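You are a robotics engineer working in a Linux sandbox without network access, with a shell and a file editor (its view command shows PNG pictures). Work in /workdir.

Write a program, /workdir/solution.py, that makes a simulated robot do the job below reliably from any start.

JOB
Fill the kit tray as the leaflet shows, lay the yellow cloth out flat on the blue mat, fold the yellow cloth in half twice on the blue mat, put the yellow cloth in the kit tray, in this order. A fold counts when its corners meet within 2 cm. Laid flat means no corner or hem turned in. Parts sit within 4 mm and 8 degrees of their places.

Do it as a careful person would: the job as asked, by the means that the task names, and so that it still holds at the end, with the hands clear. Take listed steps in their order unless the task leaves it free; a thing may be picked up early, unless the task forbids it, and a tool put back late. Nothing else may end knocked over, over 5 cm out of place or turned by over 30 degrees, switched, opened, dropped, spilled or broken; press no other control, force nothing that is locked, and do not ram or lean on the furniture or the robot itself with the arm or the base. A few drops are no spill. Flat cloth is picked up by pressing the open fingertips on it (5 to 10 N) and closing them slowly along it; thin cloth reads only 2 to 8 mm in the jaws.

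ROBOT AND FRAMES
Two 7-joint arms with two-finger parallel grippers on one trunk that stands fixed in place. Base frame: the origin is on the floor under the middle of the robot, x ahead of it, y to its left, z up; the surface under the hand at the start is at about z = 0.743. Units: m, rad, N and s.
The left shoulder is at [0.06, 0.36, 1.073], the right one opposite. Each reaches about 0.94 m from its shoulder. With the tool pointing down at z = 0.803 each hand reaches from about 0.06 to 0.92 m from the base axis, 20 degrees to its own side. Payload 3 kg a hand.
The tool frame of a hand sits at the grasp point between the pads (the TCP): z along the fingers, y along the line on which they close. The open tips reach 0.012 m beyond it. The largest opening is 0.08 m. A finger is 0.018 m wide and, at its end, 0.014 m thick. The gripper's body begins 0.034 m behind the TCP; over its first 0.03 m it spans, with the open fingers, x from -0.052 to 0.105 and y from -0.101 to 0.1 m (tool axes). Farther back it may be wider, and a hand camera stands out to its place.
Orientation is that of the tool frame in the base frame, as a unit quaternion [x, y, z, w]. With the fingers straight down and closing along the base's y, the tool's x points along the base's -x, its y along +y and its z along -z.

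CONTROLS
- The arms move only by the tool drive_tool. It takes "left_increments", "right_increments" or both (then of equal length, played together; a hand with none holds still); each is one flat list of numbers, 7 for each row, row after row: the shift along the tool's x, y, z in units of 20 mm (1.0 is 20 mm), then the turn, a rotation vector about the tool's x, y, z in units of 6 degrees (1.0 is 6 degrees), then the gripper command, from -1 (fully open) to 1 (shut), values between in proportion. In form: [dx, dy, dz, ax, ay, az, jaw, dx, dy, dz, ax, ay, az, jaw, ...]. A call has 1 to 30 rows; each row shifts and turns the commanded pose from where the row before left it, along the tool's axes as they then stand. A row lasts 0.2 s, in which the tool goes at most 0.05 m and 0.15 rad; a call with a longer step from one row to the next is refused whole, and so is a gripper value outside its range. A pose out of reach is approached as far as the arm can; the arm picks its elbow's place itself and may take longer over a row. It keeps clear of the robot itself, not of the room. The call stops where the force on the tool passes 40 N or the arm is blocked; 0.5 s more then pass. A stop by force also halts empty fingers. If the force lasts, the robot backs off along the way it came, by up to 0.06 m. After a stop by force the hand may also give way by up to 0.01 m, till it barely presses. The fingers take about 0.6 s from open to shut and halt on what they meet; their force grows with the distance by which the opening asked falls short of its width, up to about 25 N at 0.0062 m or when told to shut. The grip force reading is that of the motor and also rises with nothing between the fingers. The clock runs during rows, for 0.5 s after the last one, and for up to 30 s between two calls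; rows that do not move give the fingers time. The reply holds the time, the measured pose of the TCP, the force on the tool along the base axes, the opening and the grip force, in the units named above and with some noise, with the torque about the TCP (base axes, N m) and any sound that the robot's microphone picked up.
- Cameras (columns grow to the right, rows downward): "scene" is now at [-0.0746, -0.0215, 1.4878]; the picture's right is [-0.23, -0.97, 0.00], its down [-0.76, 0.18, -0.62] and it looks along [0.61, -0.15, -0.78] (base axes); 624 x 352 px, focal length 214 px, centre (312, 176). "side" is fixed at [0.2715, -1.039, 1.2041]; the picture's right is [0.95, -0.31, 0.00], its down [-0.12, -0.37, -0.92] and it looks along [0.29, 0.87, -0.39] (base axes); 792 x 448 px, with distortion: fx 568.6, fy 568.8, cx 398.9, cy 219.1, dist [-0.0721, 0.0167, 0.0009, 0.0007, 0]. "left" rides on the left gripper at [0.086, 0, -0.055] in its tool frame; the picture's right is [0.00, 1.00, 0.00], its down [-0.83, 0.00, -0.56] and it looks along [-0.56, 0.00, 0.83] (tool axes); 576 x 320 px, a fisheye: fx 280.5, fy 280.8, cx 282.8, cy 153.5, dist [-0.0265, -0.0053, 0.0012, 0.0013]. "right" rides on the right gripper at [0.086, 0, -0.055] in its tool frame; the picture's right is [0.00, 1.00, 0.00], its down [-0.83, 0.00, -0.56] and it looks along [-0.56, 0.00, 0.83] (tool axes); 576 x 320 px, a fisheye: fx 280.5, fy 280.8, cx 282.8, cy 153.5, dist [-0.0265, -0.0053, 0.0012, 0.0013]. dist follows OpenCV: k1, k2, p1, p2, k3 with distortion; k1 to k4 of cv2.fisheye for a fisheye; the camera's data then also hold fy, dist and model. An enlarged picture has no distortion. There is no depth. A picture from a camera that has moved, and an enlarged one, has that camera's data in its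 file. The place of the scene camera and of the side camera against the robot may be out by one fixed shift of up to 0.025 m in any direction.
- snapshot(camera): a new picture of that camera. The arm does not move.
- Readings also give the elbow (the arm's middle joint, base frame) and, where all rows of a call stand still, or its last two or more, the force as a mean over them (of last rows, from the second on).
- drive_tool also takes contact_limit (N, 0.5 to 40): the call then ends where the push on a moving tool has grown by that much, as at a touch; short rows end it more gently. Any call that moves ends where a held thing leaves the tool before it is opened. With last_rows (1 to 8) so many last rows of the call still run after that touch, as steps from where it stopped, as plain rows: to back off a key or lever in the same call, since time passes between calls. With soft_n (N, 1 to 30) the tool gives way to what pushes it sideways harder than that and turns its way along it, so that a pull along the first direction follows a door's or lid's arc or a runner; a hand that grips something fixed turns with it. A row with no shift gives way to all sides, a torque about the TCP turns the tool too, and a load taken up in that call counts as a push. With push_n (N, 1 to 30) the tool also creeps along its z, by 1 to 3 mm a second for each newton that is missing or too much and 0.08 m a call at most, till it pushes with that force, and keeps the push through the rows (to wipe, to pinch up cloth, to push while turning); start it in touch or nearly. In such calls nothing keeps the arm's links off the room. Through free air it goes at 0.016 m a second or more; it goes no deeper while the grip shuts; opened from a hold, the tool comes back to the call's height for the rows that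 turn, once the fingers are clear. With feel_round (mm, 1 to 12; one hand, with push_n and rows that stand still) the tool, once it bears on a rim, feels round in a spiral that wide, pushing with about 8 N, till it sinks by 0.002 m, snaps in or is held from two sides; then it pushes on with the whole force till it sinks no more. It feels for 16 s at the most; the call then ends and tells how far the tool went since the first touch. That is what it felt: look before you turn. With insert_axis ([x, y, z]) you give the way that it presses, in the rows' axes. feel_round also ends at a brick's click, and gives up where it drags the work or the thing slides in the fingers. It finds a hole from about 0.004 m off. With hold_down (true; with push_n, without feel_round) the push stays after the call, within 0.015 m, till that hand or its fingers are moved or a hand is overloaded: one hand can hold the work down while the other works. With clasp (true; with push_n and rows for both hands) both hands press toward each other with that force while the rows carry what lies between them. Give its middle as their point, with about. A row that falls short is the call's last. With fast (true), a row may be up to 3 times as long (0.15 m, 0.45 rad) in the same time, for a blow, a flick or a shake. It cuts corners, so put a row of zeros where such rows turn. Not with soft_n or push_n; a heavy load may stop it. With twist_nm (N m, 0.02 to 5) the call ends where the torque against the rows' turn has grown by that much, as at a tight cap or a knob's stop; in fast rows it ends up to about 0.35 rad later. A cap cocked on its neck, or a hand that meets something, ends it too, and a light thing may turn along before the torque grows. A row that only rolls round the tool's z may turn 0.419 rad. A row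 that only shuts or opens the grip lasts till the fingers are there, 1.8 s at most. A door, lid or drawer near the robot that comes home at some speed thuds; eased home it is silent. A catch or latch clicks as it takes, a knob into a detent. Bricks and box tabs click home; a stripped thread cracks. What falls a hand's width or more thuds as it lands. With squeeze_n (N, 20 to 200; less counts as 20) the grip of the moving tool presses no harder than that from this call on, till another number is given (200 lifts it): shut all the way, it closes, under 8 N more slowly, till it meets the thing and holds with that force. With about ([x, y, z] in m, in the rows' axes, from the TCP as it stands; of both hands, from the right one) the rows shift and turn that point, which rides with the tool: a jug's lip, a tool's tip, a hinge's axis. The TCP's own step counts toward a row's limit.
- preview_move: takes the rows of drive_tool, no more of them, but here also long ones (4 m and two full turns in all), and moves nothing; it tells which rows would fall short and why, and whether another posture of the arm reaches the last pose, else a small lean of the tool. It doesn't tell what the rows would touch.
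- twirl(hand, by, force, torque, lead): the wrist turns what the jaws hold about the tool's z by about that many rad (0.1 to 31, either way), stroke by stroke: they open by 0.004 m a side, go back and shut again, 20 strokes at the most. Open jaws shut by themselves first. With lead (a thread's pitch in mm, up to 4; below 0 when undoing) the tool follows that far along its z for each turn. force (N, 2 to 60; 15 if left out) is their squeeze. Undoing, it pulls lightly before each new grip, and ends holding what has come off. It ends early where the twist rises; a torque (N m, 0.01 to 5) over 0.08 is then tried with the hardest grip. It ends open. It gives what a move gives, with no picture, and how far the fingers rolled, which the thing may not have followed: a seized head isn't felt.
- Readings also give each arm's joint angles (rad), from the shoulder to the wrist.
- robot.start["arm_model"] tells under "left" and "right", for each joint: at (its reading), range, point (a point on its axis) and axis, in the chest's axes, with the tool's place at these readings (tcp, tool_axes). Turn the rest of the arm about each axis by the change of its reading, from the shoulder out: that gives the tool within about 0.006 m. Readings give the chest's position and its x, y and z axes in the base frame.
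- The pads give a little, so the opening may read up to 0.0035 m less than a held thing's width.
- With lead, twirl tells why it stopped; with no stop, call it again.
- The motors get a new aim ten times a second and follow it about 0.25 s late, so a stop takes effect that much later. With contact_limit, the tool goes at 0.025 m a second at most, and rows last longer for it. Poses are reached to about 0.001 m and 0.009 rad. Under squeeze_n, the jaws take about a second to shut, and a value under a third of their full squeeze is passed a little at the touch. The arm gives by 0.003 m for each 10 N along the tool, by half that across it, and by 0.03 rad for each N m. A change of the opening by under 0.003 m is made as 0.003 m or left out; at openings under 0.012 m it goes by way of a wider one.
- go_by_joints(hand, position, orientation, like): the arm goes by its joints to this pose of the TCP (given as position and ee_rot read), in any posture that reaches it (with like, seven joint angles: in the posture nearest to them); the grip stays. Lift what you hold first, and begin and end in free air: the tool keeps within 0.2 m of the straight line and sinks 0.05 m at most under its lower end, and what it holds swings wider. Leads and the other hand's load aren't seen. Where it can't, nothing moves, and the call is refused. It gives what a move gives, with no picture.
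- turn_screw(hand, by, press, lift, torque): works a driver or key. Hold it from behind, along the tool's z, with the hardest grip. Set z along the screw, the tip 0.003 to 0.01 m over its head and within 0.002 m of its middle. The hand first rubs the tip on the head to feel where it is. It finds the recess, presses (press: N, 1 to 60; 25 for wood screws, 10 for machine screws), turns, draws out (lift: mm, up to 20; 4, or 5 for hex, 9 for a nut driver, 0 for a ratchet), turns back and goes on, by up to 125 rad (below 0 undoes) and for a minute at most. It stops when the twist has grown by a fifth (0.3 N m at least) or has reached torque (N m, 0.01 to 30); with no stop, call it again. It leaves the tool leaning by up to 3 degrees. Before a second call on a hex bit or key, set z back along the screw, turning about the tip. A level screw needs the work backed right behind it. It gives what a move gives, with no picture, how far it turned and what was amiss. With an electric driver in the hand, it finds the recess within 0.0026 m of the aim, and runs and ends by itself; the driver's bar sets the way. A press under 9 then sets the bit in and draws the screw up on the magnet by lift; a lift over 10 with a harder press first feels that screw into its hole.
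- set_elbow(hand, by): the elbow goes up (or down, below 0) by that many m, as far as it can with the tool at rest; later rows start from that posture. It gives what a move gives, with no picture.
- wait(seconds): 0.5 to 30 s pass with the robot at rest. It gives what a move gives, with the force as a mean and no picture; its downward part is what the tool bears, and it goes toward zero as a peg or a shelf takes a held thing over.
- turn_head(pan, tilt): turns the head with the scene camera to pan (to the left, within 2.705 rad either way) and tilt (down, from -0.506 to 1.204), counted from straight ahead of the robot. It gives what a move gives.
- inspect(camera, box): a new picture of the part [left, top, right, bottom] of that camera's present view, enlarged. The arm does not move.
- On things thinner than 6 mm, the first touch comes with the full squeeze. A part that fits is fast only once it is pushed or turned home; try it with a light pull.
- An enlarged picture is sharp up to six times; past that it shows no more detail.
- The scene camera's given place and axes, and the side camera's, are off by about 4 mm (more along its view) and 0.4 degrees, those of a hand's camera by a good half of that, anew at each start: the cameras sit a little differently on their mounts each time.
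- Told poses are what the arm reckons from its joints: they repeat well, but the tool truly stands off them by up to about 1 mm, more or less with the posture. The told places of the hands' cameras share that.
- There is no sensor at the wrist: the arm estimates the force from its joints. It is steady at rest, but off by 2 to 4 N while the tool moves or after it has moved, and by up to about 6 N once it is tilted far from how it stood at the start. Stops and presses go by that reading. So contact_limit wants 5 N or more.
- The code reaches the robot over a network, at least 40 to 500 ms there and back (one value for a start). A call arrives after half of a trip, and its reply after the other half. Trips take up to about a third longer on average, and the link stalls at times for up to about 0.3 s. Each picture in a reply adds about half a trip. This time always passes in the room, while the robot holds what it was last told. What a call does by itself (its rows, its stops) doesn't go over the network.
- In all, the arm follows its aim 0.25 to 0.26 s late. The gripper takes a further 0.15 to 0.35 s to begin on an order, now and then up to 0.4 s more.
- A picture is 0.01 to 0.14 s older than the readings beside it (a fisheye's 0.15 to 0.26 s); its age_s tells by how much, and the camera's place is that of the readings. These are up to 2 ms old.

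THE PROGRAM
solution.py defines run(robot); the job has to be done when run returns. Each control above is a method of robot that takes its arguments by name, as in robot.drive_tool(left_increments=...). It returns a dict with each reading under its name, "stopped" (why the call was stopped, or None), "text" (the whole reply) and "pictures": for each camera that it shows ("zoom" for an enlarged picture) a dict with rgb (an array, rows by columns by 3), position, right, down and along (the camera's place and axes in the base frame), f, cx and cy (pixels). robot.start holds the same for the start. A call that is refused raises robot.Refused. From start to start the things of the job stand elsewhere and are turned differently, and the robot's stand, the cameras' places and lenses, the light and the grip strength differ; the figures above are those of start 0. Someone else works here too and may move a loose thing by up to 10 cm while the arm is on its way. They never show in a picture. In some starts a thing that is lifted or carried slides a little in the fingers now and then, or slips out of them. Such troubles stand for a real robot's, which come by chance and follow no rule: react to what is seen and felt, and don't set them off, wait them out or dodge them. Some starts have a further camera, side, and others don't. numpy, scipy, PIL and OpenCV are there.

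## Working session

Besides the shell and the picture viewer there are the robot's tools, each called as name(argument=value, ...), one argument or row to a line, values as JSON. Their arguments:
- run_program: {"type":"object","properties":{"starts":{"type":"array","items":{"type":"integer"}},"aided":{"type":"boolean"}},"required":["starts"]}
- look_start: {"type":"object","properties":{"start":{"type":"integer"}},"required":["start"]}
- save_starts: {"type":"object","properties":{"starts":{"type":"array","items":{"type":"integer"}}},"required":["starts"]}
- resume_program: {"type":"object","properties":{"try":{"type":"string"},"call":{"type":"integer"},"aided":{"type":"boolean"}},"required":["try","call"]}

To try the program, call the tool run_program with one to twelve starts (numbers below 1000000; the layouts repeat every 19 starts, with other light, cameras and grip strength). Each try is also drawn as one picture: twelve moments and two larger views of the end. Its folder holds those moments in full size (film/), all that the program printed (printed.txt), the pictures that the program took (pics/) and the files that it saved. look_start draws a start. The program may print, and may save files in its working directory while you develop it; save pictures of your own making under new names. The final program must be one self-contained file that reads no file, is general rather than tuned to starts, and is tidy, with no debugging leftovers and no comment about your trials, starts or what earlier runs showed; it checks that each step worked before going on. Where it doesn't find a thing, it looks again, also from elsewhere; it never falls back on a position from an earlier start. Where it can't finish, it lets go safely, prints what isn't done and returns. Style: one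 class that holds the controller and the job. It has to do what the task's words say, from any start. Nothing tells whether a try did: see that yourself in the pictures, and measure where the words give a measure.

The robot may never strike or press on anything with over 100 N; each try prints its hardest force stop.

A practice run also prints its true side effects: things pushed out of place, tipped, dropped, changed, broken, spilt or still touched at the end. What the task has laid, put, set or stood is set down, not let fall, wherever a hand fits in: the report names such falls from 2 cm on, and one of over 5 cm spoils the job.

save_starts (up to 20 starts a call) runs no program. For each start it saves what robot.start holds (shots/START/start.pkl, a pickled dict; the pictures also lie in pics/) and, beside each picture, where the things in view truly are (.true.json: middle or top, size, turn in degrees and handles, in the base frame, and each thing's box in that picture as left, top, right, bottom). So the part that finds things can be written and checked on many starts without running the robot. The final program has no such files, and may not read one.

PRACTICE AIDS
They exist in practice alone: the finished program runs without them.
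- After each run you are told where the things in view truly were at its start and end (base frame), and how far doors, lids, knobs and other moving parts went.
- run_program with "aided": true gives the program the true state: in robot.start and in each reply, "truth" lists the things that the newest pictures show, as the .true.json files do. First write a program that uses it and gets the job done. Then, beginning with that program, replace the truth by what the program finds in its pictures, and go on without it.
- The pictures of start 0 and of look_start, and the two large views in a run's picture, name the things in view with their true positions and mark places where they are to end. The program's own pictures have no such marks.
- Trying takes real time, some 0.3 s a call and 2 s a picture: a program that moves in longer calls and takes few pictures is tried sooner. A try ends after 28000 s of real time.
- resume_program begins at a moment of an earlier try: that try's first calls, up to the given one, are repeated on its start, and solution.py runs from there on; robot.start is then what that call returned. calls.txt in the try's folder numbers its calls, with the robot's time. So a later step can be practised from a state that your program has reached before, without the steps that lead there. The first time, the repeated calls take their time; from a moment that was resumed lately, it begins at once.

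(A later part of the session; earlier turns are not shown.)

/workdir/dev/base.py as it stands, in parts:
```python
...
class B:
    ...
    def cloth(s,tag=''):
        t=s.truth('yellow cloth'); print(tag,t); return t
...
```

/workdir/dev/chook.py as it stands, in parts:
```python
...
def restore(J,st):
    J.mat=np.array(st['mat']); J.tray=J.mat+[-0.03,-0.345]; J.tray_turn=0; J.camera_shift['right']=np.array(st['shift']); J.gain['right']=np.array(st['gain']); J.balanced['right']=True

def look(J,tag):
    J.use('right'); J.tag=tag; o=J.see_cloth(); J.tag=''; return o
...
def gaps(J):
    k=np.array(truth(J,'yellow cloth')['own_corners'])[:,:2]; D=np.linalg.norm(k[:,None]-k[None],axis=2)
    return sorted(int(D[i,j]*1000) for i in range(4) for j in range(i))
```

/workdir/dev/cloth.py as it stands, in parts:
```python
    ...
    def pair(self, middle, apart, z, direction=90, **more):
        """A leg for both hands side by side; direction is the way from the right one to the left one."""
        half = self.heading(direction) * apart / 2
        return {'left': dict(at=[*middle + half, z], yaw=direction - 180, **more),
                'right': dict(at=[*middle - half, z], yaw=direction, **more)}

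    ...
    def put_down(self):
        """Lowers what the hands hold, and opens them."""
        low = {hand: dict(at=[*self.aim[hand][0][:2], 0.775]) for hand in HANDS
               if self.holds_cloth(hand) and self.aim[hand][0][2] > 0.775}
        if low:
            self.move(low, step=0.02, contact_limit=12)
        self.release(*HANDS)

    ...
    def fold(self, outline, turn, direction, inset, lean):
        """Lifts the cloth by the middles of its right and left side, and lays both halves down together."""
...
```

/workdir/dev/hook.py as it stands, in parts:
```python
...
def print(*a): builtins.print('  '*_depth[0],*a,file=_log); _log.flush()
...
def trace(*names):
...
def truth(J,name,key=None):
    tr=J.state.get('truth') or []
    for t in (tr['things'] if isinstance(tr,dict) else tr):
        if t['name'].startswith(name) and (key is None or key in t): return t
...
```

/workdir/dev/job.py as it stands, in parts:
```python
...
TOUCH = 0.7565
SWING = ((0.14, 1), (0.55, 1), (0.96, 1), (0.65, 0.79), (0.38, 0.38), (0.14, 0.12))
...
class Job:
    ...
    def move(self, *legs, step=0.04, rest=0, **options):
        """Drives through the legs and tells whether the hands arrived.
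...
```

```bash
cd /workdir; cat dev/cloth.py
```

```text
    # ------------------------------------------------------------------ seeing the cloth

    def outline(self, picture, centre):
        """The cloth's outline as points 2 mm apart, anticlockwise; None where no cloth is seen."""
        grid = self.grid(centre, 0.38, 0.001)
        mask = np.uint8(self.plan(picture, grid, CLOTH_TOP, self.tint(picture['rgb'], 'yellow')) > 0.5)
        mask = cv2.morphologyEx(cv2.morphologyEx(mask, cv2.MORPH_CLOSE, np.ones((3, 3))), cv2.MORPH_OPEN, np.ones((3, 3)))
        contours = cv2.findContours(mask, cv2.RETR_EXTERNAL, cv2.CHAIN_APPROX_NONE)[0]
        cells = max(contours, key=cv2.contourArea)[:, 0] if contours else None
        if cells is None or cv2.contourArea(cells) < 3000:
            return None
        points = grid[cells[:, 1], cells[:, 0]]
        points = sum(np.roll(points, k, axis=0) for k in range(-2, 3)) / 5
        points = np.vstack([points, points[:1]])
        run = np.r_[0, np.cumsum(np.linalg.norm(np.diff(points, axis=0), axis=1))]
        points = np.stack([np.interp(np.arange(0, run[-1], 0.002), run, column) for column in points.T], 1)
        return points if cv2.contourArea(np.float32(points), True) > 0 else points[::-1]

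    def see_cloth(self, hand='right', offset=(0.0, 0.02)):
        spot = self.mat + offset
        return self.outline(self.overview(hand, spot, CLOTH_BOX, 0.52), spot)

    def bend(self, outline, span=12):
        """For each point of the outline: the way into the cloth, and how sharply it turns outward there."""
        ahead, back = (self.unit(np.roll(outline, k, axis=0) - outline) for k in (-span, span))
        inward = self.unit(ahead - back) @ np.array([[0, 1], [-1, 0]])
        return inward, np.sum(inward * ahead, axis=1)

    def tip(self, outline, standing_out):
        """The index of the outline's point that best joins standing out with being sharp."""
        return int(np.argmax(standing_out + 0.04 * self.bend(outline)[1]))

    def corners(self, outline, turn=0):
        """The indices of the points that stand out most to the near right, far right, far left and near left."""
        turn = self.nearest(cv2.minAreaRect(np.float32(outline))[2], turn, 90)
        return [int(np.argmax(outline @ self.heading(turn + angle))) for angle in (-135, -45, 45, 135)]

    def square(self, outline, turn=0):
        """Where the edges meet at the four corners, and by how much the cloth falls short of each."""
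        points, missing = [], []
        for i in self.corners(outline, turn):
            lines = [cv2.fitLine(np.float32(np.roll(outline, -i, axis=0)[part]), cv2.DIST_L1, 0, 1e-5, 1e-3).ravel()
                     for part in (np.s_[18:48], np.s_[-48:-18])]
            ways = np.stack([lines[0][:2], -lines[1][:2]], 1)
            if abs(np.linalg.det(ways)) < 0.5:
                points.append(outline[i])
                missing.append(0.03)
                continue
            point = lines[0][2:] + lines[0][:2] * np.linalg.solve(ways, lines[1][2:] - lines[0][2:])[0]
            out = self.unit(point - outline.mean(axis=0))
            points.append(point)
            missing.append(point @ out - (outline @ out).max())
        return np.array(points), np.array(missing)

    @staticmethod
    def sides(points):
        """The lengths of the right, far, left and near side."""
        return np.linalg.norm(np.roll(points, -1, axis=0) - points, axis=1)

    @staticmethod
    def share(outline):
        """The outline's area as a share of the flat cloth's."""
        return cv2.contourArea(np.float32(outline)) / SIDE ** 2

    def find_cloth(self):
        """The outline, seen from above the mat or else from above the rest of the table."""
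        for offset in ((0, 0.02), (0.08, 0.3), (-0.1, 0.3), (0, -0.3), (0.1, 0.45)):
            for _ in range(2):
                hand = 'left' if offset[1] > 0.17 else 'right'
                self.use(hand)
                outline = self.see_cloth(hand, offset)
                if outline is None:
                    break
                middle = outline.mean(axis=0) - self.mat
                if np.abs(middle - offset).max() < 0.13:
                    return outline
                offset = np.clip(middle, [-0.15, -0.35], [0.12, 0.45])
        raise LookupError('the cloth is not to be seen')

    # ------------------------------------------------------------------ handling the cloth

    @staticmethod
    def farthest(hand, y, z):
        """The greatest x that the hand reaches with its fingers down."""
        radius = np.sqrt(0.719 ** 2 - (z - 0.863) ** 2) + 0.07
        return SHOULDER[hand][0] + np.sqrt(max(radius ** 2 - (y - SHOULDER[hand][1]) ** 2, 0))

    def holds_cloth(self, *hands):
        return all(self.opening[hand] == 0 and self.width(hand) > 0.0008 for hand in hands)

    def pair(self, middle, apart, z, direction=90, **more):
        """A leg for both hands side by side; direction is the way from the right one to the left one."""
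        half = self.heading(direction) * apart / 2
        return {'left': dict(at=[*middle + half, z], yaw=direction - 180, **more),
                'right': dict(at=[*middle - half, z], yaw=direction, **more)}

    def across(self, right, left):
        """Grips for both hands at these spots, with the jaws closing across the line between them."""
        direction = self.nearest(self.angle(left - right), 90, 360)
        return {'left': (left, direction - 180), 'right': (right, direction)}

    def apart(self):
        return float(np.linalg.norm(self.aim['left'][0] - self.aim['right'][0]))

    def touch(self, grips, jaws, lean=0):
        """Brings the fingertips down to just above the cloth; grips gives each hand its spot and yaw."""
        def leg(rise, wider=0.0, **more):
            return {hand: dict(at=[*spot + wider * self.unit(spot - middle), TOUCH - MAT + self.floor(spot) + rise],
                               yaw=yaw, pitch=lean, **more) for hand, (spot, yaw) in grips.items()}

        middle = np.mean([spot for spot, _ in grips.values()], axis=0)
        return self.move({hand: self.raised(hand, 0.84) for hand in grips}, leg(0.13, 0.08, jaws=jaws), leg(0.04),
                         dict(leg(0.012), step=0.015), dict(leg(0.002 + lean / 6000), step=0.004), step=0.05)

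    def pinch(self, grips, jaws=0.045, lean=0):
        """Presses open fingertips on the cloth and closes them slowly along it."""
        if not self.touch(grips, jaws, lean):
            return False
        self.move({**{hand: {} for hand in grips}, 'rows': 5}, {**{hand: dict(jaws=0.0) for hand in grips}, 'rows': 4},
                  rest=3, push_n=9)
        self.move({hand: self.raised(hand, TOUCH + 0.03) for hand in grips}, step=0.015)
        return self.holds_cloth(*grips)

    def pinch_edge(self, hand, outline, i, inset):
        inward = self.bend(outline)[0][i]
        return self.pinch({hand: (outline[i] + inset * inward, self.nearest(self.angle(inward) + 90, EASY_YAW[hand]))})

    def release(self, *hands, jaws=0.04):
        self.move({hand: dict(jaws=jaws) for hand in hands}, rest=1)
        self.move({hand: self.raised(hand, 0.85) for hand in hands}, step=0.025)

    def put_down(self):
        """Lowers what the hands hold, and opens them."""
        low = {hand: dict(at=[*self.aim[hand][0][:2], 0.775]) for hand in HANDS
               if self.holds_cloth(hand) and self.aim[hand][0][2] > 0.775}
        if low:
            self.move(low, step=0.02, contact_limit=12)
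        self.release(*HANDS)

    def trail(self):
        """Lets the cloth hang from the left hand and draws it out over the mat, to the left."""
        y = max(self.mat[1] - 0.10, -0.17)
        x = np.clip(self.mat[0] - 0.05, 0.44, self.farthest('left', y, 1.17))
        self.move({'left': self.raised('left', 0.95)}, {'left': dict(at=[x, y + 0.05, 1.17], yaw=-90)},
                  {'left': dict(at=[x, y, 1.17])}, step=0.05, rest=2)
        self.move({'left': dict(at=[x, y + 0.12, 1.09])}, {'left': dict(at=[x, y + 0.38, 0.82])},
                  {'left': dict(at=[x, y + 0.44, 0.775])}, step=0.045)
        if abs(self.state['left_joint angles'][2]) > 0.6:
            self.call('set_elbow', hand='left', by=0.2)
        return self.holds_cloth('left')

    def swing(self, end, apart, top, z, direction=90, way=1):
        """Swings the hanging cloth out behind the hands and lays it down, so that they arrive at the end."""
        size, forward = top - TOUCH, way * self.heading(direction - 90)
        legs = [dict(self.pair(end - back * size * forward, apart, TOUCH + rise * size, direction), rows=1)
                for back, rise in SWING]
        if not self.move(legs[0], rest=3):
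            return False
        self.move(*legs[1:], dict(self.pair(end, apart, z + 0.01, direction), rows=2),
                  dict(self.pair(end, apart, z, direction), rows=2), fast=True)
        return self.holds_cloth(*HANDS)

    def spread(self, end, widest, z, way=1):
        """Lets the cloth hang taut between both hands and lays it down along x."""
        top = TOUCH + 0.29
        far = min(self.farthest('left', end[1] + 0.09, top), self.farthest('right', end[1] - 0.09, top))
        end = np.array([min(end[0], far - (0.28 if way < 0 else -0.03)), end[1]])
        start, slack = end - [way * SWING[0][0] * 0.29, 0], np.clip(self.apart(), 0.21, widest - 0.03)
        if not self.move({hand: self.raised(hand, 0.9) for hand in HANDS}, self.pair(start, slack - 0.03, top, pitch=0),
                         dict(self.pair(start, slack - 0.005, top), step=0.004), rest=2):
            return False
        taut = not self.move(self.pair(start, widest, top), step=0.003, rest=2, contact_limit=6)
        print('apart', self.apart(), taut)
        return self.holds_cloth(*HANDS) and self.swing(end, self.apart() - 0.012 * taut, top, z, way=way)

    # ------------------------------------------------------------------ laying the cloth flat

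    def far_tip(self, outline):
        """The index of the tip that lies farthest from the left hand, and each point's distance from that hand."""
        held = self.position('left')[:2]
        reach = np.linalg.norm(outline - held, axis=1)
        return self.tip(outline, reach * (outline[:, 1] < held[1])), reach

    def unfold(self, outline):
        """Finds two neighbouring corners of the bunched cloth and spreads it by them."""
        within = np.linalg.norm(outline - SHOULDER['left'], axis=1) < 0.78
        i = self.tip(outline, np.linalg.norm(outline - outline.mean(axis=0), axis=1) * within)
        for needed in (0.32, 0.28, 0.27, 0.26):
            self.use('left')
            if not (self.pinch_edge('left', outline, i, 0.025) and self.trail()):
                return False
            outline = self.see_cloth(offset=(-0.04, 0.03))
            i, reach = self.far_tip(outline)
            print('length', reach[i])
            if reach[i] > needed:
                break
            self.release('left')
        else:
            return False
        for _ in range(3):
            j = max((i + 45) % len(outline), (i - 45) % len(outline), key=lambda j: reach[j])
            if self.pinch_edge('right', outline, j, 0.016):
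                break
            outline = self.see_cloth(offset=(-0.04, 0.03))
            i, reach = self.far_tip(outline)
        else:
            return False
        if not self.spread(self.mat + [0.08, 0.05], 0.37, 0.775):
            return False
        self.release('right')
        for _ in range(3):
            outline = self.see_cloth(offset=(-0.04, -0.03))
            if self.pinch_edge('right', outline, self.tip(outline, -outline[:, 0]), 0.022):
                return self.spread(self.mat + [0.10, 0.01], 0.275, 0.765)
        return False

    def turn_over(self, outline, side):
        """Lifts the cloth by its far (side 1) or near (side -1) corners and lays it on its other face."""
        right, left = self.square(outline)[0][[1, 2] if side > 0 else [0, 3]]
        along = self.unit(left - right)
        inward = 0.016 * self.heading(self.angle(along) + 90 * side)
        return (self.pinch(self.across(right + inward + 0.022 * along, left + inward - 0.022 * along))
                and self.spread(self.mat + [-0.015 - 0.115 * side, 0.01], SIDE - 0.045, 0.765, -side))

    def iron(self, outline, k):
        """Holds the cloth's middle down with one hand and wipes outward over corner k with the other."""
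        points = self.square(outline)[0]
        out = self.unit(points[k] - points.mean(axis=0))
        start, hold = points[k] - 0.06 * out, points[k] - 0.185 * out
        hand, other = HANDS[k < 2], HANDS[k >= 2]
        if self.touch(self.across(start, hold) if k < 2 else self.across(hold, start), 0.0):
            self.move({other: {}, 'rows': 5}, push_n=10, hold_down=True)
            end = [*points[k] + 0.04 * out, self.aim[hand][0][2]]
            self.move({hand: {}, 'rows': 6}, {hand: dict(at=end)}, step=0.008, push_n=3)
        self.move({hand: self.raised(hand, 0.83) for hand in HANDS})

    def smooth(self, outline, side):
        """Presses on the two far or near corners and draws them outward and apart."""
        right, left = self.square(outline)[0][[1, 2] if side > 0 else [0, 3]]
        direction, inset = self.angle(left - right), 0.02
        along, out = self.heading(direction), self.heading(direction - 90 * side)
        if self.touch(self.across(right + inset * (along - out), left - inset * (along + out)), 0.0):
            middle, z, wide = (left + right) / 2, self.aim['left'][0][2], SIDE - inset - 0.004
            self.move({'left': {}, 'right': {}, 'rows': 5}, self.pair(middle, (self.apart() + wide) / 2, z, direction),
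                      self.pair(middle, wide, z, direction), step=0.005, push_n=6)
        self.move({hand: self.raised(hand, 0.83) for hand in HANDS})

    def faults(self, outline):
        """For each corner, how much cloth is missing there or along its two sides, beyond what wrinkles explain."""
        points, missing = self.square(outline)
        short = 0.274 - self.sides(points)
        print('missing', np.round(missing * 1000), 'sides', np.round(self.sides(points) * 1000))
        return np.maximum(missing - 0.006, np.maximum(short, np.roll(short, 1)) / 2)

    def lay_flat(self):
        for _ in range(8):
            outline = self.find_cloth()
            if self.share(outline) < 0.58:
                self.unfold(outline)
                self.put_down()
                continue
            ironed = []
            for _ in range(4):
                faults = self.faults(outline)
                faults[ironed] = 0
                if faults.max() <= 0:
                    break
                ironed.append(int(np.argmax(faults)))
                self.iron(outline, ironed[-1])
                outline = self.find_cloth()
            for side in (-1, 1):
                self.smooth(outline, side)
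                outline = self.find_cloth()
            faults = self.faults(outline)
            if faults.max() <= 0:
                return outline
            self.turn_over(outline, 1 if faults[[0, 3]].max() > faults[[1, 2]].max() + 0.003 else -1)
            self.put_down()
        raise LookupError('the cloth could not be laid flat')

    # ------------------------------------------------------------------ folding

    def fold(self, outline, turn, direction, inset, lean):
        """Lifts the cloth by the middles of its right and left side, and lays both halves down together."""
        points = self.square(outline, turn)[0]
        right, left = (points[0] + points[1]) / 2, (points[2] + points[3]) / 2
        along = self.unit(left - right)
        line = np.abs((outline - right) @ self.heading(self.angle(along) + 90)) < 0.012
        ends = (outline[line] - right) @ along
        right, left = right + (ends.min() + inset) * along, right + (ends.max() - inset) * along
        if not self.pinch(self.across(right, left), lean=lean):
            return False
        top, apart = TOUCH + 0.165, self.apart()
        end = np.array([min(self.mat[0], 0.61), self.mat[1] + 0.01]) + 0.055 * self.heading(direction - 90)
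        return (self.move({hand: self.raised(hand, top) for hand in HANDS}, step=0.025)
                and self.swing(end, apart, top, 0.765, direction))
```

```bash
cd /workdir; cat dev/hook.py dev/chook.py dev/d2.py dev/d3.py dev/mk.sh dev/mkr.sh dev/ev.sh dev/sheet.py dev/tile.py
```

```text
import builtins, functools, traceback, pickle, time as _time
_log=open('log.txt','w'); _depth=[0]
def print(*a): builtins.print('  '*_depth[0],*a,file=_log); _log.flush()
def _f(v):
    if isinstance(v,np.ndarray): return str(np.round(v,4).tolist()) if v.size<14 else f'arr{v.shape}'
    if isinstance(v,(float,np.floating)): return '%.4g'%v
    if isinstance(v,dict): return 'pic' if 'rgb' in v else '{'+','.join(f'{k}:{_f(x)}' for k,x in v.items())+'}'
    if isinstance(v,(list,tuple)): return '('+','.join(_f(x) for x in v)+')' if len(v)<12 else f'list{len(v)}'
    return 'fn' if callable(v) else str(v)
def trace(*names):
    for n in names:
        raw=Job.__dict__[n]; static=isinstance(raw,staticmethod); f=raw.__func__ if static else raw
        def w(self,*a,_f0=f,_n=n,_s=static,**k):
            print(f'{_n}',*map(_f,a),f"t={self.state['time']:.0f} c={self.ncall}"); _depth[0]+=1
            try: r=_f0(*a,**k) if _s else _f0(self,*a,**k)
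            finally: _depth[0]-=1
            if r is not None: print(f' {_n} ->',_f(r))
            return r
        setattr(Job,n,w)
Job.ncall=0
_call=Job.call
def call(self,name,**k):
    r=_call(self,name,**k); self.ncall+=name!='preview_move'
    if name not in('snapshot','inspect') and (r.get('stopped') or 'push_n' in k or 'contact_limit' in k):
        hs=[h for h in HANDS if h+'_increments' in k]
        print('~',self.ncall,{a:b for a,b in k.items() if 'incr' not in a},(r['stopped'] or '')[:75],*[f"{h[0]}{r[h+'_position']} F{r[h+'_contact_force']} w{r[h+'_gripper_width']}" for h in hs])
        if 'feel_round' in k: print(r['text'][:400])
    return r
Job.call=call
_move=Job.move
def move(self,*l,**k):
    r=_move(self,*l,**k)
    if not r and not self.state['stopped']: print('SHORT',_f(l[-1]),self.state['left_position'],self.state['right_position'])
    return r
Job.move=move
_peak=Job.peak
def peak(s,g):
    r=_peak(s,g); print('peak',_f(r)); return r
Job.peak=staticmethod(peak)
def truth(J,name,key=None):
    tr=J.state.get('truth') or []
    for t in (tr['things'] if isinstance(tr,dict) else tr):
        if t['name'].startswith(name) and (key is None or key in t): return t
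def run(robot):
    J=Job(robot); t0=_time.time()
    try: dev(J)
    except Exception: _depth[0]=0; print(traceback.format_exc()); builtins.print('EXC',traceback.format_exc()[-200:])
    print('end t',J.state['time'],'calls',J.ncall,'real',round(_time.time()-t0))

Job.nv=0; Job.tag=''
def spread(t):
    k=np.array(t['own_corners'])[:,:2]; D=np.linalg.norm(k[:,None]-k[None],axis=2)
    return [round(D[i,j]*1000) for i,j in((0,1),(2,3),(1,2),(0,3),(0,2),(1,3))]
_outline=Job.outline
def outline(self,pic,centre,*a,**k):
    r=_outline(self,pic,centre,*a,**k); t=truth(self,'yellow cloth'); c=self.mat+[0,0.04] if abs(centre[1]-self.mat[1])<0.2 else centre
    self.dc=c; g=self.grid(c,0.27,0.001); im=np.ascontiguousarray(np.uint8(np.clip(self.plan(pic,g,CLOTH_TOP),0,255))[::-1,::-1,::-1])
    if t:
        for i,kk in enumerate(t['own_corners']): q=px(self,kk); cv2.circle(im,q,4,(0,0,255),1); cv2.putText(im,str(i),(q[0]+6,q[1]),0,0.9,(0,0,255),2)
    area=0 if r is None else cv2.contourArea(np.float32(r))/0.09
    self.nv+=1; cv2.putText(im,f"{self.nv} {self.tag} {area:.2f}",(5,32),0,1.1,(255,255,255),2); self.im=im; cv2.imwrite(f'v{self.nv:02d}.png',im)
    print(f'VIEW {self.nv} {self.tag} c={self.ncall} area {area:.3f}',t and (t['lies_open'],spread(t),t['top_z']),'j3',self.state['left_joint angles'][2],self.state['right_joint angles'][2])
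    pickle.dump(dict(outline=r,truth=t,mat=self.mat,pic={**pic,'rgb':np.uint8(np.clip(pic['rgb'],0,255))}),open(f'o{self.nv:02d}.pkl','wb'))
    return r
Job.outline=outline
def px(J,k): return (int((J.dc[1]+0.27-k[1])*1000),int((J.dc[0]+0.27-k[0])*1000))
_pinch=Job.pinch
def pinch(self,grips,jaws=0.045,*a,**k):
    if self.nv:
        for h,(p,yaw) in grips.items(): d=self.heading(yaw+90)*jaws/2; cv2.line(self.im,px(self,p-d),px(self,p+d),(0,255,0),3)
        cv2.imwrite(f'v{self.nv:02d}.png',self.im)
    r=_pinch(self,grips,jaws,*a,**k); print('pinch ->',r,[self.width(h) for h in grips]); return r
Job.pinch=pinch
def clear_parts(J):
    P=[truth(J,c+(' tape' if c==TAPE else ' service')) for c in PARTS]
    J.use('right'); J.find_mat(); J.tray=J.mat+[-0.03,-0.345]; J.seats={'yellow':J.tray+[0.11,-0.0145]}
    J.calibrate('right',[*J.seats['yellow'],RACK],lambda p,g:J.seat_score(p,'yellow',g),90); J.use('left')
    J.cloth_cells=np.zeros((0,2)); J.parts={c:np.array(t['centre'][:2]) for c,t in zip(PARTS,P) if t}
    for i,c in enumerate(list(J.parts)):
        p=J.parts[c]; yaw=J.free_yaw('left',c); del J.parts[c]; z=0.76 if c==TAPE else 0.774; q=J.mat+[-0.17+0.06*i,0.64]
        L=lambda p,z,**k:{'left':dict(at=[*p,z],**k)}
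        J.move(L(p,0.86,yaw=yaw,pitch=0,jaws=0.08 if c==TAPE else 0.044),dict(L(p,z),step=0.03),{'left':dict(jaws=0)},step=0.05,rest=2)
        J.move(L(p,0.85),L(q,0.85,yaw=-90),L(q,z+0.006),{'left':dict(jaws=0.08)},L(q,0.87),step=0.05)
    print('STATE',dict(mat=J.mat.tolist(),shift=J.camera_shift['right'].tolist(),gain=J.gain['right'].tolist()))
def restore(J,st):
    J.mat=np.array(st['mat']); J.tray=J.mat+[-0.03,-0.345]; J.tray_turn=0; J.camera_shift['right']=np.array(st['shift']); J.gain['right']=np.array(st['gain']); J.balanced['right']=True

def look(J,tag):
    J.use('right'); J.tag=tag; o=J.see_cloth(); J.tag=''; return o
def area(o): return cv2.contourArea(np.float32(o))/0.09

def find(J):
    o=look(J,'T1')
    if o is None or o[:,1].mean()>J.mat[1]+0.17:
        c=J.mat+[0.1,0.3] if o is None else o.mean(0); J.use('left'); o=J.see_cloth('left',c-J.mat)
    return o
def state(run):
    import ast
    return ast.literal_eval([l for l in open(f'/workdir/runs/{run}/log.txt') if 'STATE' in l][0].split('STATE')[1].strip())
Job.ns=0
def closeup(J,p,tag,yaw=0,pitch=-10):
    pic=J.close_look('right',[*p,0.745],yaw,pitch,jaws=0.08); im=np.ascontiguousarray(np.uint8(np.clip(pic['rgb'],0,255))[...,::-1]); t=truth(J,'yellow cloth')
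    if t:
        for i,k in enumerate(t['own_corners']): q=tuple(int(v) for v in J.project(pic,k)); cv2.circle(im,q,5,(0,0,255),1)
    h,w=im.shape[:2]; s=min(h,w)//3; im=cv2.resize(im[h//2-s:h//2+s,w//2-s:w//2+s],(300,300)); cv2.putText(im,tag,(5,25),0,0.8,(255,255,255),2); J.ns+=1; cv2.imwrite(f's{J.ns:02d}.png',im)
def own(J):
    J.call('snapshot',camera='scene'); t=truth(J,'yellow cloth'); return np.array(t['own_corners'])
Job.debug=lambda J,tag:None
def sidecam(J,tag,p,half=0.2,cam='scene'):
    sc=dict(J.call('snapshot',camera=cam)['pictures'][cam]); H,W=sc['rgb'].shape[:2]
    p=np.array(p,float); u=J.project(sc,p); r=half/np.linalg.norm(p-sc['position'])*sc['f']
    box=[int(np.clip(v,0,m)) for v,m in zip([u[0]-r,u[1]-r,u[0]+r,u[1]+r],[W,H,W,H])]
    im=np.ascontiguousarray(J.call('inspect',camera=cam,box=box)['pictures']['zoom']['rgb'][...,::-1]); t=truth(J,'yellow cloth')
    h,w=im.shape[:2]; s=min(h,w)//2; im=cv2.resize(im[h//2-s:h//2+s,w//2-s:w//2+s],(400,400))
    cv2.putText(im,tag,(10,24),0,0.8,(0,0,255),2); J.ns+=1; cv2.imwrite(f's{J.ns:02d}.png',im); print(tag,J.position('left'),J.position('right'),t and t['own_corners'])

for _n in ('iron','smooth','turn_over','unfold','fold'):
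    def _w(self,o,*a,_f0=getattr(Job,_n),_n=_n):
        r=_f0(self,o,*a); self.tag=_n[:2]+(str(a[0]) if a else ''); return r
    setattr(Job,_n,_w)
def gaps(J):
    k=np.array(truth(J,'yellow cloth')['own_corners'])[:,:2]; D=np.linalg.norm(k[:,None]-k[None],axis=2)
    return sorted(int(D[i,j]*1000) for i in range(4) for j in range(i))
trace('unfold','turn_over','smooth','iron','fold','unwind')
def dev(J):
    clear_parts(J); J.use('left'); o=J.see_cloth('left',(0.1,0.3)); J.unfold(o); J.put_down()
    _fc=J.find_cloth
    def fc():
        if J.state['time']>750: raise LookupError('time')
        return _fc()
    J.find_cloth=fc
    o=J.lay_flat(); print('RES flat',truth(J,'yellow cloth')['lies_open'],'c',J.ncall)
    J.fold(o,0,135,0.018,0); J.put_down(); o=_fc(); print('RES f1',gaps(J)[:2],'c',J.ncall)
    J.fold(o,-45,45,0.012,12); J.put_down(); o=_fc(); print('RES f2',gaps(J))
trace('smooth','iron','relay','unwind')
def dbg(J,tag):
    p=(J.position('left')+J.position('right'))/2-[0,0,0.15]; sidecam(J,tag,p)
    try: sidecam(J,tag,p,cam='side')
    except Exception as e: print('no side')
Job.debug=dbg
def dev(J):
    restore(J,ST); o=look(J,'0')
    J.relay(o,-1,1); J.put_down(); o=look(J,'flip')
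    J.relay(o,-1,1); J.put_down(); o=look(J,'flip')
cd /workdir/dev; cat job.py cloth.py hook.py chook.py $1.py > /workdir/solution.py; python3 -m py_compile /workdir/solution.py
cd /workdir/dev; cat job.py cloth.py hook.py chook.py $1.py > /workdir/solution.py; echo "ST=$(grep -h STATE /workdir/runs/$2/log.txt | sed 's/.*STATE//')" >> /workdir/solution.py; python3 -m py_compile /workdir/solution.py
cd /workdir; for d in $(ls -d runs/$1_start* | sort -t t -k3 -n); do echo "${d##*start}: $(grep -E 'length|SHORT|pinch ->|left the|passed its|blocked|Error|apart|^ *RES|^end|^ *(iron|turn_over|unfold) arr' $d/log.txt | sed -E 's/.*length (0\.[0-9]{3}).*/L\1/; s/.*apart (0\.[0-9]{3})[0-9]* (.).*/A\1\2/; s/.*pinch -> T.*/p/; s/.*pinch -> F[a-z]* (.*)/pF\1/; s/.*SHORT.*/SHORT/; s/.*left the tool.*/LOST/; s/.*passed its.*/FORCE/; s/.*blocked.*/BLOCK/; s/^ *RES//; s/^ *(iron|smooth|turn_over|unfold|fold) arr[^)]*\) ?(-?[0-9]?).*/\1\2/' | tr '\n' ' ')"; done
import sys,glob,cv2,numpy as np,re
run=sys.argv[1]; w=int(sys.argv[2]); sel=sys.argv[3] if len(sys.argv)>3 else ':'; per=int(sys.argv[4]) if len(sys.argv)>4 else 1
only=sys.argv[5].split(',') if len(sys.argv)>5 else None
rows=[]
for d in sorted(glob.glob(f'/workdir/runs/{run}_start*'),key=lambda d:int(d.split('start')[-1])):
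    if only and d.split('start')[-1] not in only: continue
    fs=sorted(glob.glob(d+'/v*.png'))
    fs=eval(f'fs[{sel}]') if ':' in sel else [fs[int(i)] for i in sel.split(',') if -len(fs)<=int(i)<len(fs)]
    ims=[cv2.resize(cv2.imread(f),(w,w),interpolation=cv2.INTER_AREA) for f in fs] or [np.zeros((w,w,3),np.uint8)]
    cv2.putText(ims[0],d.split('start')[-1],(3,w-6),0,0.6,(255,0,255),2); rows.append(np.hstack(ims))
W=max(r.shape[1] for r in rows); rows=[np.pad(r,((0,2),(0,W-r.shape[1]+4),(0,0))) for r in rows]
rows+=[np.zeros_like(rows[0])]*(-len(rows)%per)
cv2.imwrite('/workdir/dev/m.png',np.vstack([np.hstack(rows[i:i+per]) for i in range(0,len(rows),per)]))
import sys,cv2,numpy as np,os
def tile(files,out='/workdir/dev/m.png',cols=2,w=None):
    ims=[cv2.imread(f) if isinstance(f,str) else f for f in files]
    if w: ims=[cv2.resize(i,(w,int(i.shape[0]*w/i.shape[1])),interpolation=cv2.INTER_AREA) for i in ims]
    W=max(i.shape[1] for i in ims); rows=[]
    for r in range(0,len(ims),cols):
        H=max(i.shape[0] for i in ims[r:r+cols]); m=np.zeros((H,cols*W,3),np.uint8)
        for k,i in enumerate(ims[r:r+cols]):
            m[:i.shape[0],k*W:k*W+i.shape[1]]=i
            if isinstance(files[r+k],str): cv2.putText(m,os.path.basename(files[r+k])[:-4][:28],(k*W+3,i.shape[0]-5),0,0.45,(255,0,255),1)
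        rows.append(m)
    cv2.imwrite(out,np.vstack(rows))
if __name__=='__main__':
    tile(sys.argv[3:],'/workdir/dev/m.png',int(sys.argv[1]),int(sys.argv[2]))
```

```bash
cd /workdir; sed -n 248,304p dev/job.py; sh dev/ev.sh 032; python3 dev/sheet.py 032 130 0:15
```

```text
    def rectangle(self, picture, colour, z, sides):
        """The middle and the turn of the rectangle of this colour and size (along x, along y), or None."""
        grid = self.grid(picture['position'], 0.7, 0.002)
        mask = np.uint8(self.plan(picture, grid, z, self.tint(picture['rgb'], colour)) > 0.4)
        mask = cv2.morphologyEx(mask, cv2.MORPH_CLOSE, np.ones((3, 3), np.uint8))
        for contour in cv2.findContours(mask, cv2.RETR_EXTERNAL, cv2.CHAIN_APPROX_NONE)[0]:
            if cv2.contourArea(contour) * 0.002 ** 2 > 0.5 * sides[0] * sides[1]:
                middle, size, turn = cv2.minAreaRect(np.float32(grid[contour[:, 0, 1], contour[:, 0, 0]]))
                if np.abs(np.sort(size) - np.sort(sides)).max() < 0.03:
                    return np.array(middle), self.nearest(turn, 0, 90)
        return None

    def fuse_score(self, picture, colour, grid, floor):
        """How well a fuse of this colour, standing on the floor at each cell, fits the picture."""
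        cell = grid[1, 0, 0] - grid[0, 0, 0]
        tint = self.tint(picture['rgb'], colour)
        levels = [self.plan(picture, grid, floor + height, tint) for height in (0.020, 0.028, 0.036)]
        body = np.min([self.ring_mean(level, cell, 0.005, 0.009) for level in levels], axis=0)
        around = self.ring_mean(levels[1], cell, 0.02, 0.026)
        grey = self.plan(picture, grid, floor + FUSE_HEIGHT, self.tint(picture['rgb'], 'grey'))
        top = self.plan(picture, grid, floor + FUSE_HEIGHT, tint)
        tip = self.ring_mean(grey * (1 - top), cell, 0, 0.004) - 0.5 * self.ring_mean(grey, cell, 0.006, 0.009)
        return body * (0.45 * (1 - around) + 0.8 * np.clip(tip, 0, 1))

    def lying_fuse(self, picture, colour, grid, floor, free=True):
        """The middle, the score and the tip's direction of the best fit of a fuse that lies on its side."""
        cell = grid[1, 0, 0] - grid[0, 0, 0]
        vivid = self.tint(picture['rgb'], colour) * np.clip(np.ptp(picture['rgb'], axis=2) / 90, 0, 1.2)
        vivid, grey = (self.plan(picture, grid, floor + FUSE_RADIUS, layer)
                       for layer in (vivid, self.tint(picture['rgb'], 'grey')))
        offsets = self.grid((0, 0), 0.036, cell)
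        scores = []
        for direction in range(0, 360, 10):
            along, across = offsets @ self.heading(direction), np.abs(offsets @ self.heading(direction + 90))

            def mean(layer, start, end, inner, outer):
                kernel = np.float32((along > start) & (along < end) & (across >= inner) & (across < outer))
                return cv2.filter2D(layer, -1, kernel / kernel.sum())

            body = np.minimum(mean(vivid, -0.02, -0.008, 0, 0.01), mean(vivid, -0.002, 0.014, 0, 0.008))
            outside = (mean(vivid, -0.02, 0.01, 0.012, 0.018) + mean(vivid, -0.03, -0.021, 0, 0.011)
                       + mean(vivid, 0.015, 0.026, 0.008, 0.014)) / 3
            ends = (mean(grey, -0.025, -0.02, 0, 0.01) + mean(grey, 0.02, 0.025, 0, 0.004)) / 2
            scores.append((0.6 * (body - outside) + 0.8 * ends * np.minimum(2 * body, 1)) * free)
        direction = int(np.argmax([score.max() for score in scores]))
        return *self.peak(scores[direction], grid), 10 * direction

    def tape_score(self, picture, grid, floor):
        cell = grid[1, 0, 0] - grid[0, 0, 0]
        top = self.plan(picture, grid, floor + TAPE_HEIGHT, self.tint(picture['rgb'], TAPE))
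        return (self.ring_mean(top, cell, 0.021, TAPE_RADIUS) - self.ring_mean(top, cell, 0.013, 0.020)
                - 0.3 * self.ring_mean(top, cell, TAPE_RADIUS, 0.034))

    def part_score(self, picture, colour, grid, floor):
        if colour == TAPE:
            return self.tape_score(picture, grid, floor)
        return self.fuse_score(picture, colour, grid, floor)
1: unfold p L0.291 p L0.285 p A0.294T p A0.275F iron2 iron1 SHORT SHORT SHORT iron0 SHORT iron3 turn_over-1 p A0.255F iron2 BLOCK iron0 iron1 turn_over-1 p A0.251F iron3 iron2 iron0 iron1 SHORT SHORT SHORT SHORT turn_over-1 p A0.255F iron0 iron2 BLOCK iron1     if J.state['time']>750: raise LookupError('time') LookupError: time 
3: unfold p L0.269 p L0.308 p LOST A0.291T unfold p L0.178 pF[0.0] unfold p L0.259 p L0.215 p L0.301 p A0.308T SHORT pF[0.052] SHORT pF[0.052] SHORT pF[0.0524] unfold p L0.293 p L0.277 p L0.264 p L0.277 p A0.307T p A0.275F unfold p L0.276 p L0.241 p L0.277 p A0.309T SHORT pF[0.0516] SHORT pF[0.0516] SHORT pF[0.052]     if J.state['time']>750: raise LookupError('time') LookupError: time 
6: unfold p L0.244 p L0.254 p L0.228 p L0.253 unfold p L0.202 p L0.287 p A0.271T p LOST A0.250T unfold p L0.148 p L0.249 p L0.317 p LOST A0.347T unfold p L0.177 p L0.282 p A0.277T SHORT pF[0.0513] SHORT pF[0.0524] SHORT pF[0.052] unfold p L0.321 p A0.318T p A0.260T unfold p L0.322 p A0.371F p A0.275F     if J.state['time']>750: raise LookupError('time') LookupError: time 
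7: unfold p L0.313 p L0.360 p A0.363T p A0.275F iron0 iron1 SHORT SHORT SHORT iron2 turn_over-1 p A0.253F iron0 iron1 iron2 turn_over1 p A0.255F iron1 iron0  flat 0.96 c 175 p     and self.swing(end, apart, top, 0.765, direction)) 
9: FORCE unfold p L0.318 p L0.332 p A0.339T SHORT pF[0.045] SHORT p A0.223T iron1 iron2 iron3  flat 0.94 c 97 p     and self.swing(end, apart, top, 0.765, direction)) 
13: unfold p L0.253 p L0.246 p L0.265 p L0.320 p A0.366F p A0.254T iron2 iron1 iron0 iron3 turn_over-1 p A0.255F iron0 iron1 SHORT SHORT SHORT iron2 SHORT iron3 turn_over1 p A0.255F iron1 BLOCK iron0 iron3 turn_over-1 p A0.253F iron0     if J.state['time']>750: raise LookupError('time') LookupError: time 
14: SHORT LOST unfold p L0.270 p L0.316 p LOST A0.362T unfold p L0.311 p L0.254 p L0.307 p A0.313T p A0.275F iron2 iron0 SHORT SHORT SHORT SHORT iron1 SHORT SHORT iron3 turn_over-1 p A0.254F iron0 BLOCK iron1 BLOCK iron2 iron3 SHORT  flat 0.95 c 197 p     and self.swing(end, apart, top, 0.765, direction)) 
15: unfold p L0.223 p L0.269 p L0.341 p A0.347T p A0.242T unfold p L0.265 p L0.200 p L0.268 p L0.204 unfold p L0.276 p L0.291 p A0.306T SHORT pF[0.0476] SHORT pF[0.0475] SHORT pF[0.0471] unfold p L0.266 p L0.233 p L0.206 p L0.348 p A0.368F p A0.270T iron1 BLOCK iron3 turn_over-1 p A0.255F     if J.state['time']>750: raise LookupError('time') LookupError: time 
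```

View /workdir/dev/m.png

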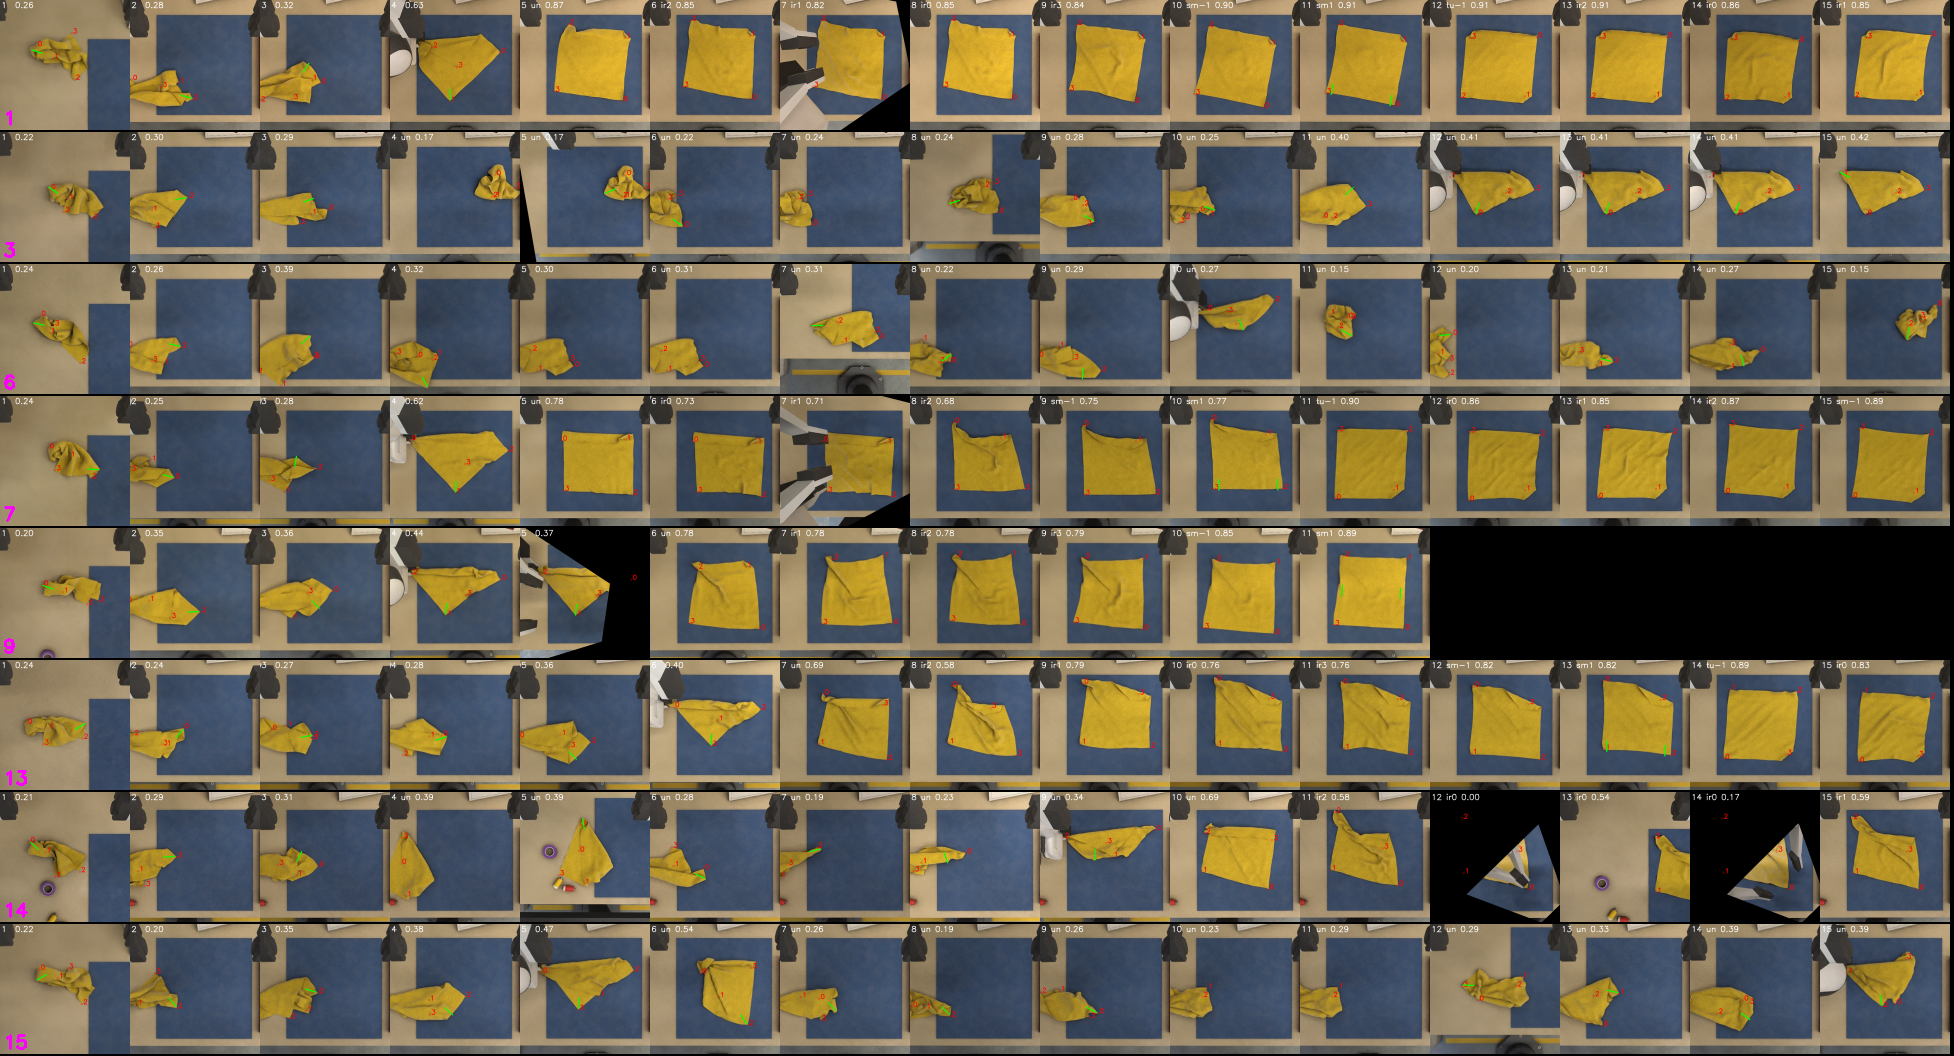

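```bash
cd /workdir; python3 - <<'E'
import re
s=open('dev/cloth.py').read()
s=s.replace("""        legs = [dict(self.pair(end - back * size * forward, apart, TOUCH + rise * size, direction), rows=1)
                for back, rise in SWING]
        if not self.move(legs[0], rest=3):
            return False
        self.move(*legs[1:], dict(self.pair(end, apart, z + 0.01, direction), rows=2),
""","""        legs = [self.pair(end - back * size * forward, apart, TOUCH + rise * size, direction) for back, rise in SWING]
        if not self.move(legs[0], rest=3):
            return False
        self.move(*[dict(leg, rows=1) for leg in legs[1:]], dict(self.pair(end, apart, z + 0.01, direction), rows=2),
""")
open('dev/cloth.py','w').write(s)
E
cat > dev/d3.py <<'E'
trace('smooth','iron','unwind')
def dev(J):
    restore(J,ST); o=look(J,'0'); print(truth(J,'yellow cloth'))
    print(J.fold(o,0,135,0.018,0)); J.put_down(); o=look(J,'f1'); print('RES f1',gaps(J)[:2],'c',J.ncall,truth(J,'yellow cloth'))
    print(J.fold(o,-45,45,0.012,12)); J.put_down(); o=look(J,'f2'); print('RES f2',gaps(J),truth(J,'yellow cloth'))
E
sh dev/mkr.sh d3 032_start9
```

```text
(no output)
```

resume_program(
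  try="032_start9",
  call=97,
  aided=true,
)

```text
start 9: the program ran to its end; ended at 413 s after 24 calls; force stops 1, the hardest at 40 N; side effects: none; picture: runs/033_start9/film.png
truly, at the start (base frame, m): green service fuse middle [0.479, 0.261, 0.765], turned -166.0 degrees; red service fuse middle [0.541, 0.485, 0.765], turned -65.0 degrees; blue service fuse middle [0.476, 0.374, 0.765], turned -56.0 degrees; yellow service fuse middle [0.426, 0.331, 0.765], turned 90.0 degrees; purple tape roll middle [0.379, 0.45, 0.749], turned 112.0 degrees; yellow cloth middle [0.679, 0.313, 0.76], its own corners [[0.693, 0.427, 0.741], [0.664, 0.343, 0.741], [0.627, 0.194, 0.744], [0.613, 0.242, 0.741]], 22% lying open; blue mat top [0.56, 0.03, 0.743], turned -90.0 degrees; kit tray top [0.49, -0.315, 0.744], turned -90.0 degrees; kit tray middle [0.53, -0.315, 0.76], turned -90.0 degrees
truly, at the end (base frame, m): green service fuse middle [0.562, 0.675, 0.765], turned 117.0 degrees; red service fuse middle [0.506, 0.673, 0.765], turned -168.0 degrees; blue service fuse middle [0.444, 0.674, 0.765], turned -147.0 degrees; yellow service fuse middle [0.384, 0.675, 0.765], turned 6.0 degrees; purple tape roll middle [0.392, 0.401, 0.749], turned 100.0 degrees; yellow cloth middle [0.561, 0.058, 0.749], its own corners [[0.462, 0.035, 0.744], [0.485, 0.125, 0.752], [0.487, 0.1, 0.766], [0.459, 0.048, 0.744]], 30% lying open; blue mat top [0.56, 0.03, 0.743], turned -90.0 degrees; kit tray top [0.49, -0.315, 0.744], turned -90.0 degrees
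```

```bash
cd /workdir; cat runs/033_start9/log.txt | cut -c1-700; python3 dev/sheet.py 033 400
```

```text
 VIEW 1 0 c=2 area 0.890 (0.94, [291, 289, 260, 292, 393, 408], 0.757) j3 0.593 0.367
 {'name': 'yellow cloth', 'centre': [0.564, 0.049, 0.745], 'corners': [[0.411, -0.088, 0.745], [0.702, -0.098, 0.756], [0.716, 0.176, 0.745], [0.428, 0.204, 0.744]], 'top_z': 0.757, 'own_corners': [[0.411, -0.088, 0.745], [0.702, -0.098, 0.756], [0.714, 0.162, 0.744], [0.428, 0.204, 0.744]], 'lies_open': 0.94}
 ~ 4 {'push_n': 9}  l[0.574, 0.1699, 0.7565] F[0.6, 1.7, 9.1] w0.0025 r[0.5606, -0.0716, 0.7567] F[0.6, 0.1, 7.4] w0.0022
 pinch -> True [0.0025, 0.0022]
 True
 VIEW 2 f1 c=13 area 0.475 (0.5, [6, 16, 267, 288, 272, 283], 0.761) j3 0.468 0.216
 RES f1 [6, 16] c 13 {'name': 'yellow cloth', 'centre': [0.559, 0.039, 0.747], 'corners': [[0.413, 0.089, 0.746], [0.617, -0.114, 0.751], [0.714, -0.007, 0.753], [0.509, 0.193, 0.755]], 'top_z': 0.761, 'own_corners': [[0.617, -0.114, 0.751], [0.616, -0.108, 0.749], [0.427, 0.081, 0.755], [0.413, 0.089, 0.746]], 'lies_open': 0.5}
 ~ 15 {'push_n': 9}  l[0.6036, 0.0866, 0.7578] F[0.1, -0.3, 10.0] w0.004 r[0.5198, -0.0023, 0.7586] F[-0.6, -1.0, 8.5] w0.0025
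 pinch -> True [0.0032, 0.0022]
 True
 VIEW 3 f2 c=24 area 0.276 (0.3, [93, 59, 25, 13, 70, 81], 0.783) j3 0.436 0.283
 RES f2 [13, 25, 59, 69, 81, 92] {'name': 'yellow cloth', 'centre': [0.561, 0.058, 0.749], 'corners': [[0.459, 0.048, 0.744], [0.555, -0.06, 0.744], [0.656, 0.046, 0.762], [0.594, 0.152, 0.748]], 'top_z': 0.783, 'own_corners': [[0.462, 0.035, 0.744], [0.485, 0.125, 0.752], [0.487, 0.1, 0.766], [0.459, 0.048, 0.744]], 'lies_open': 0.3}
 end t 412.2 calls 24 real 142
```

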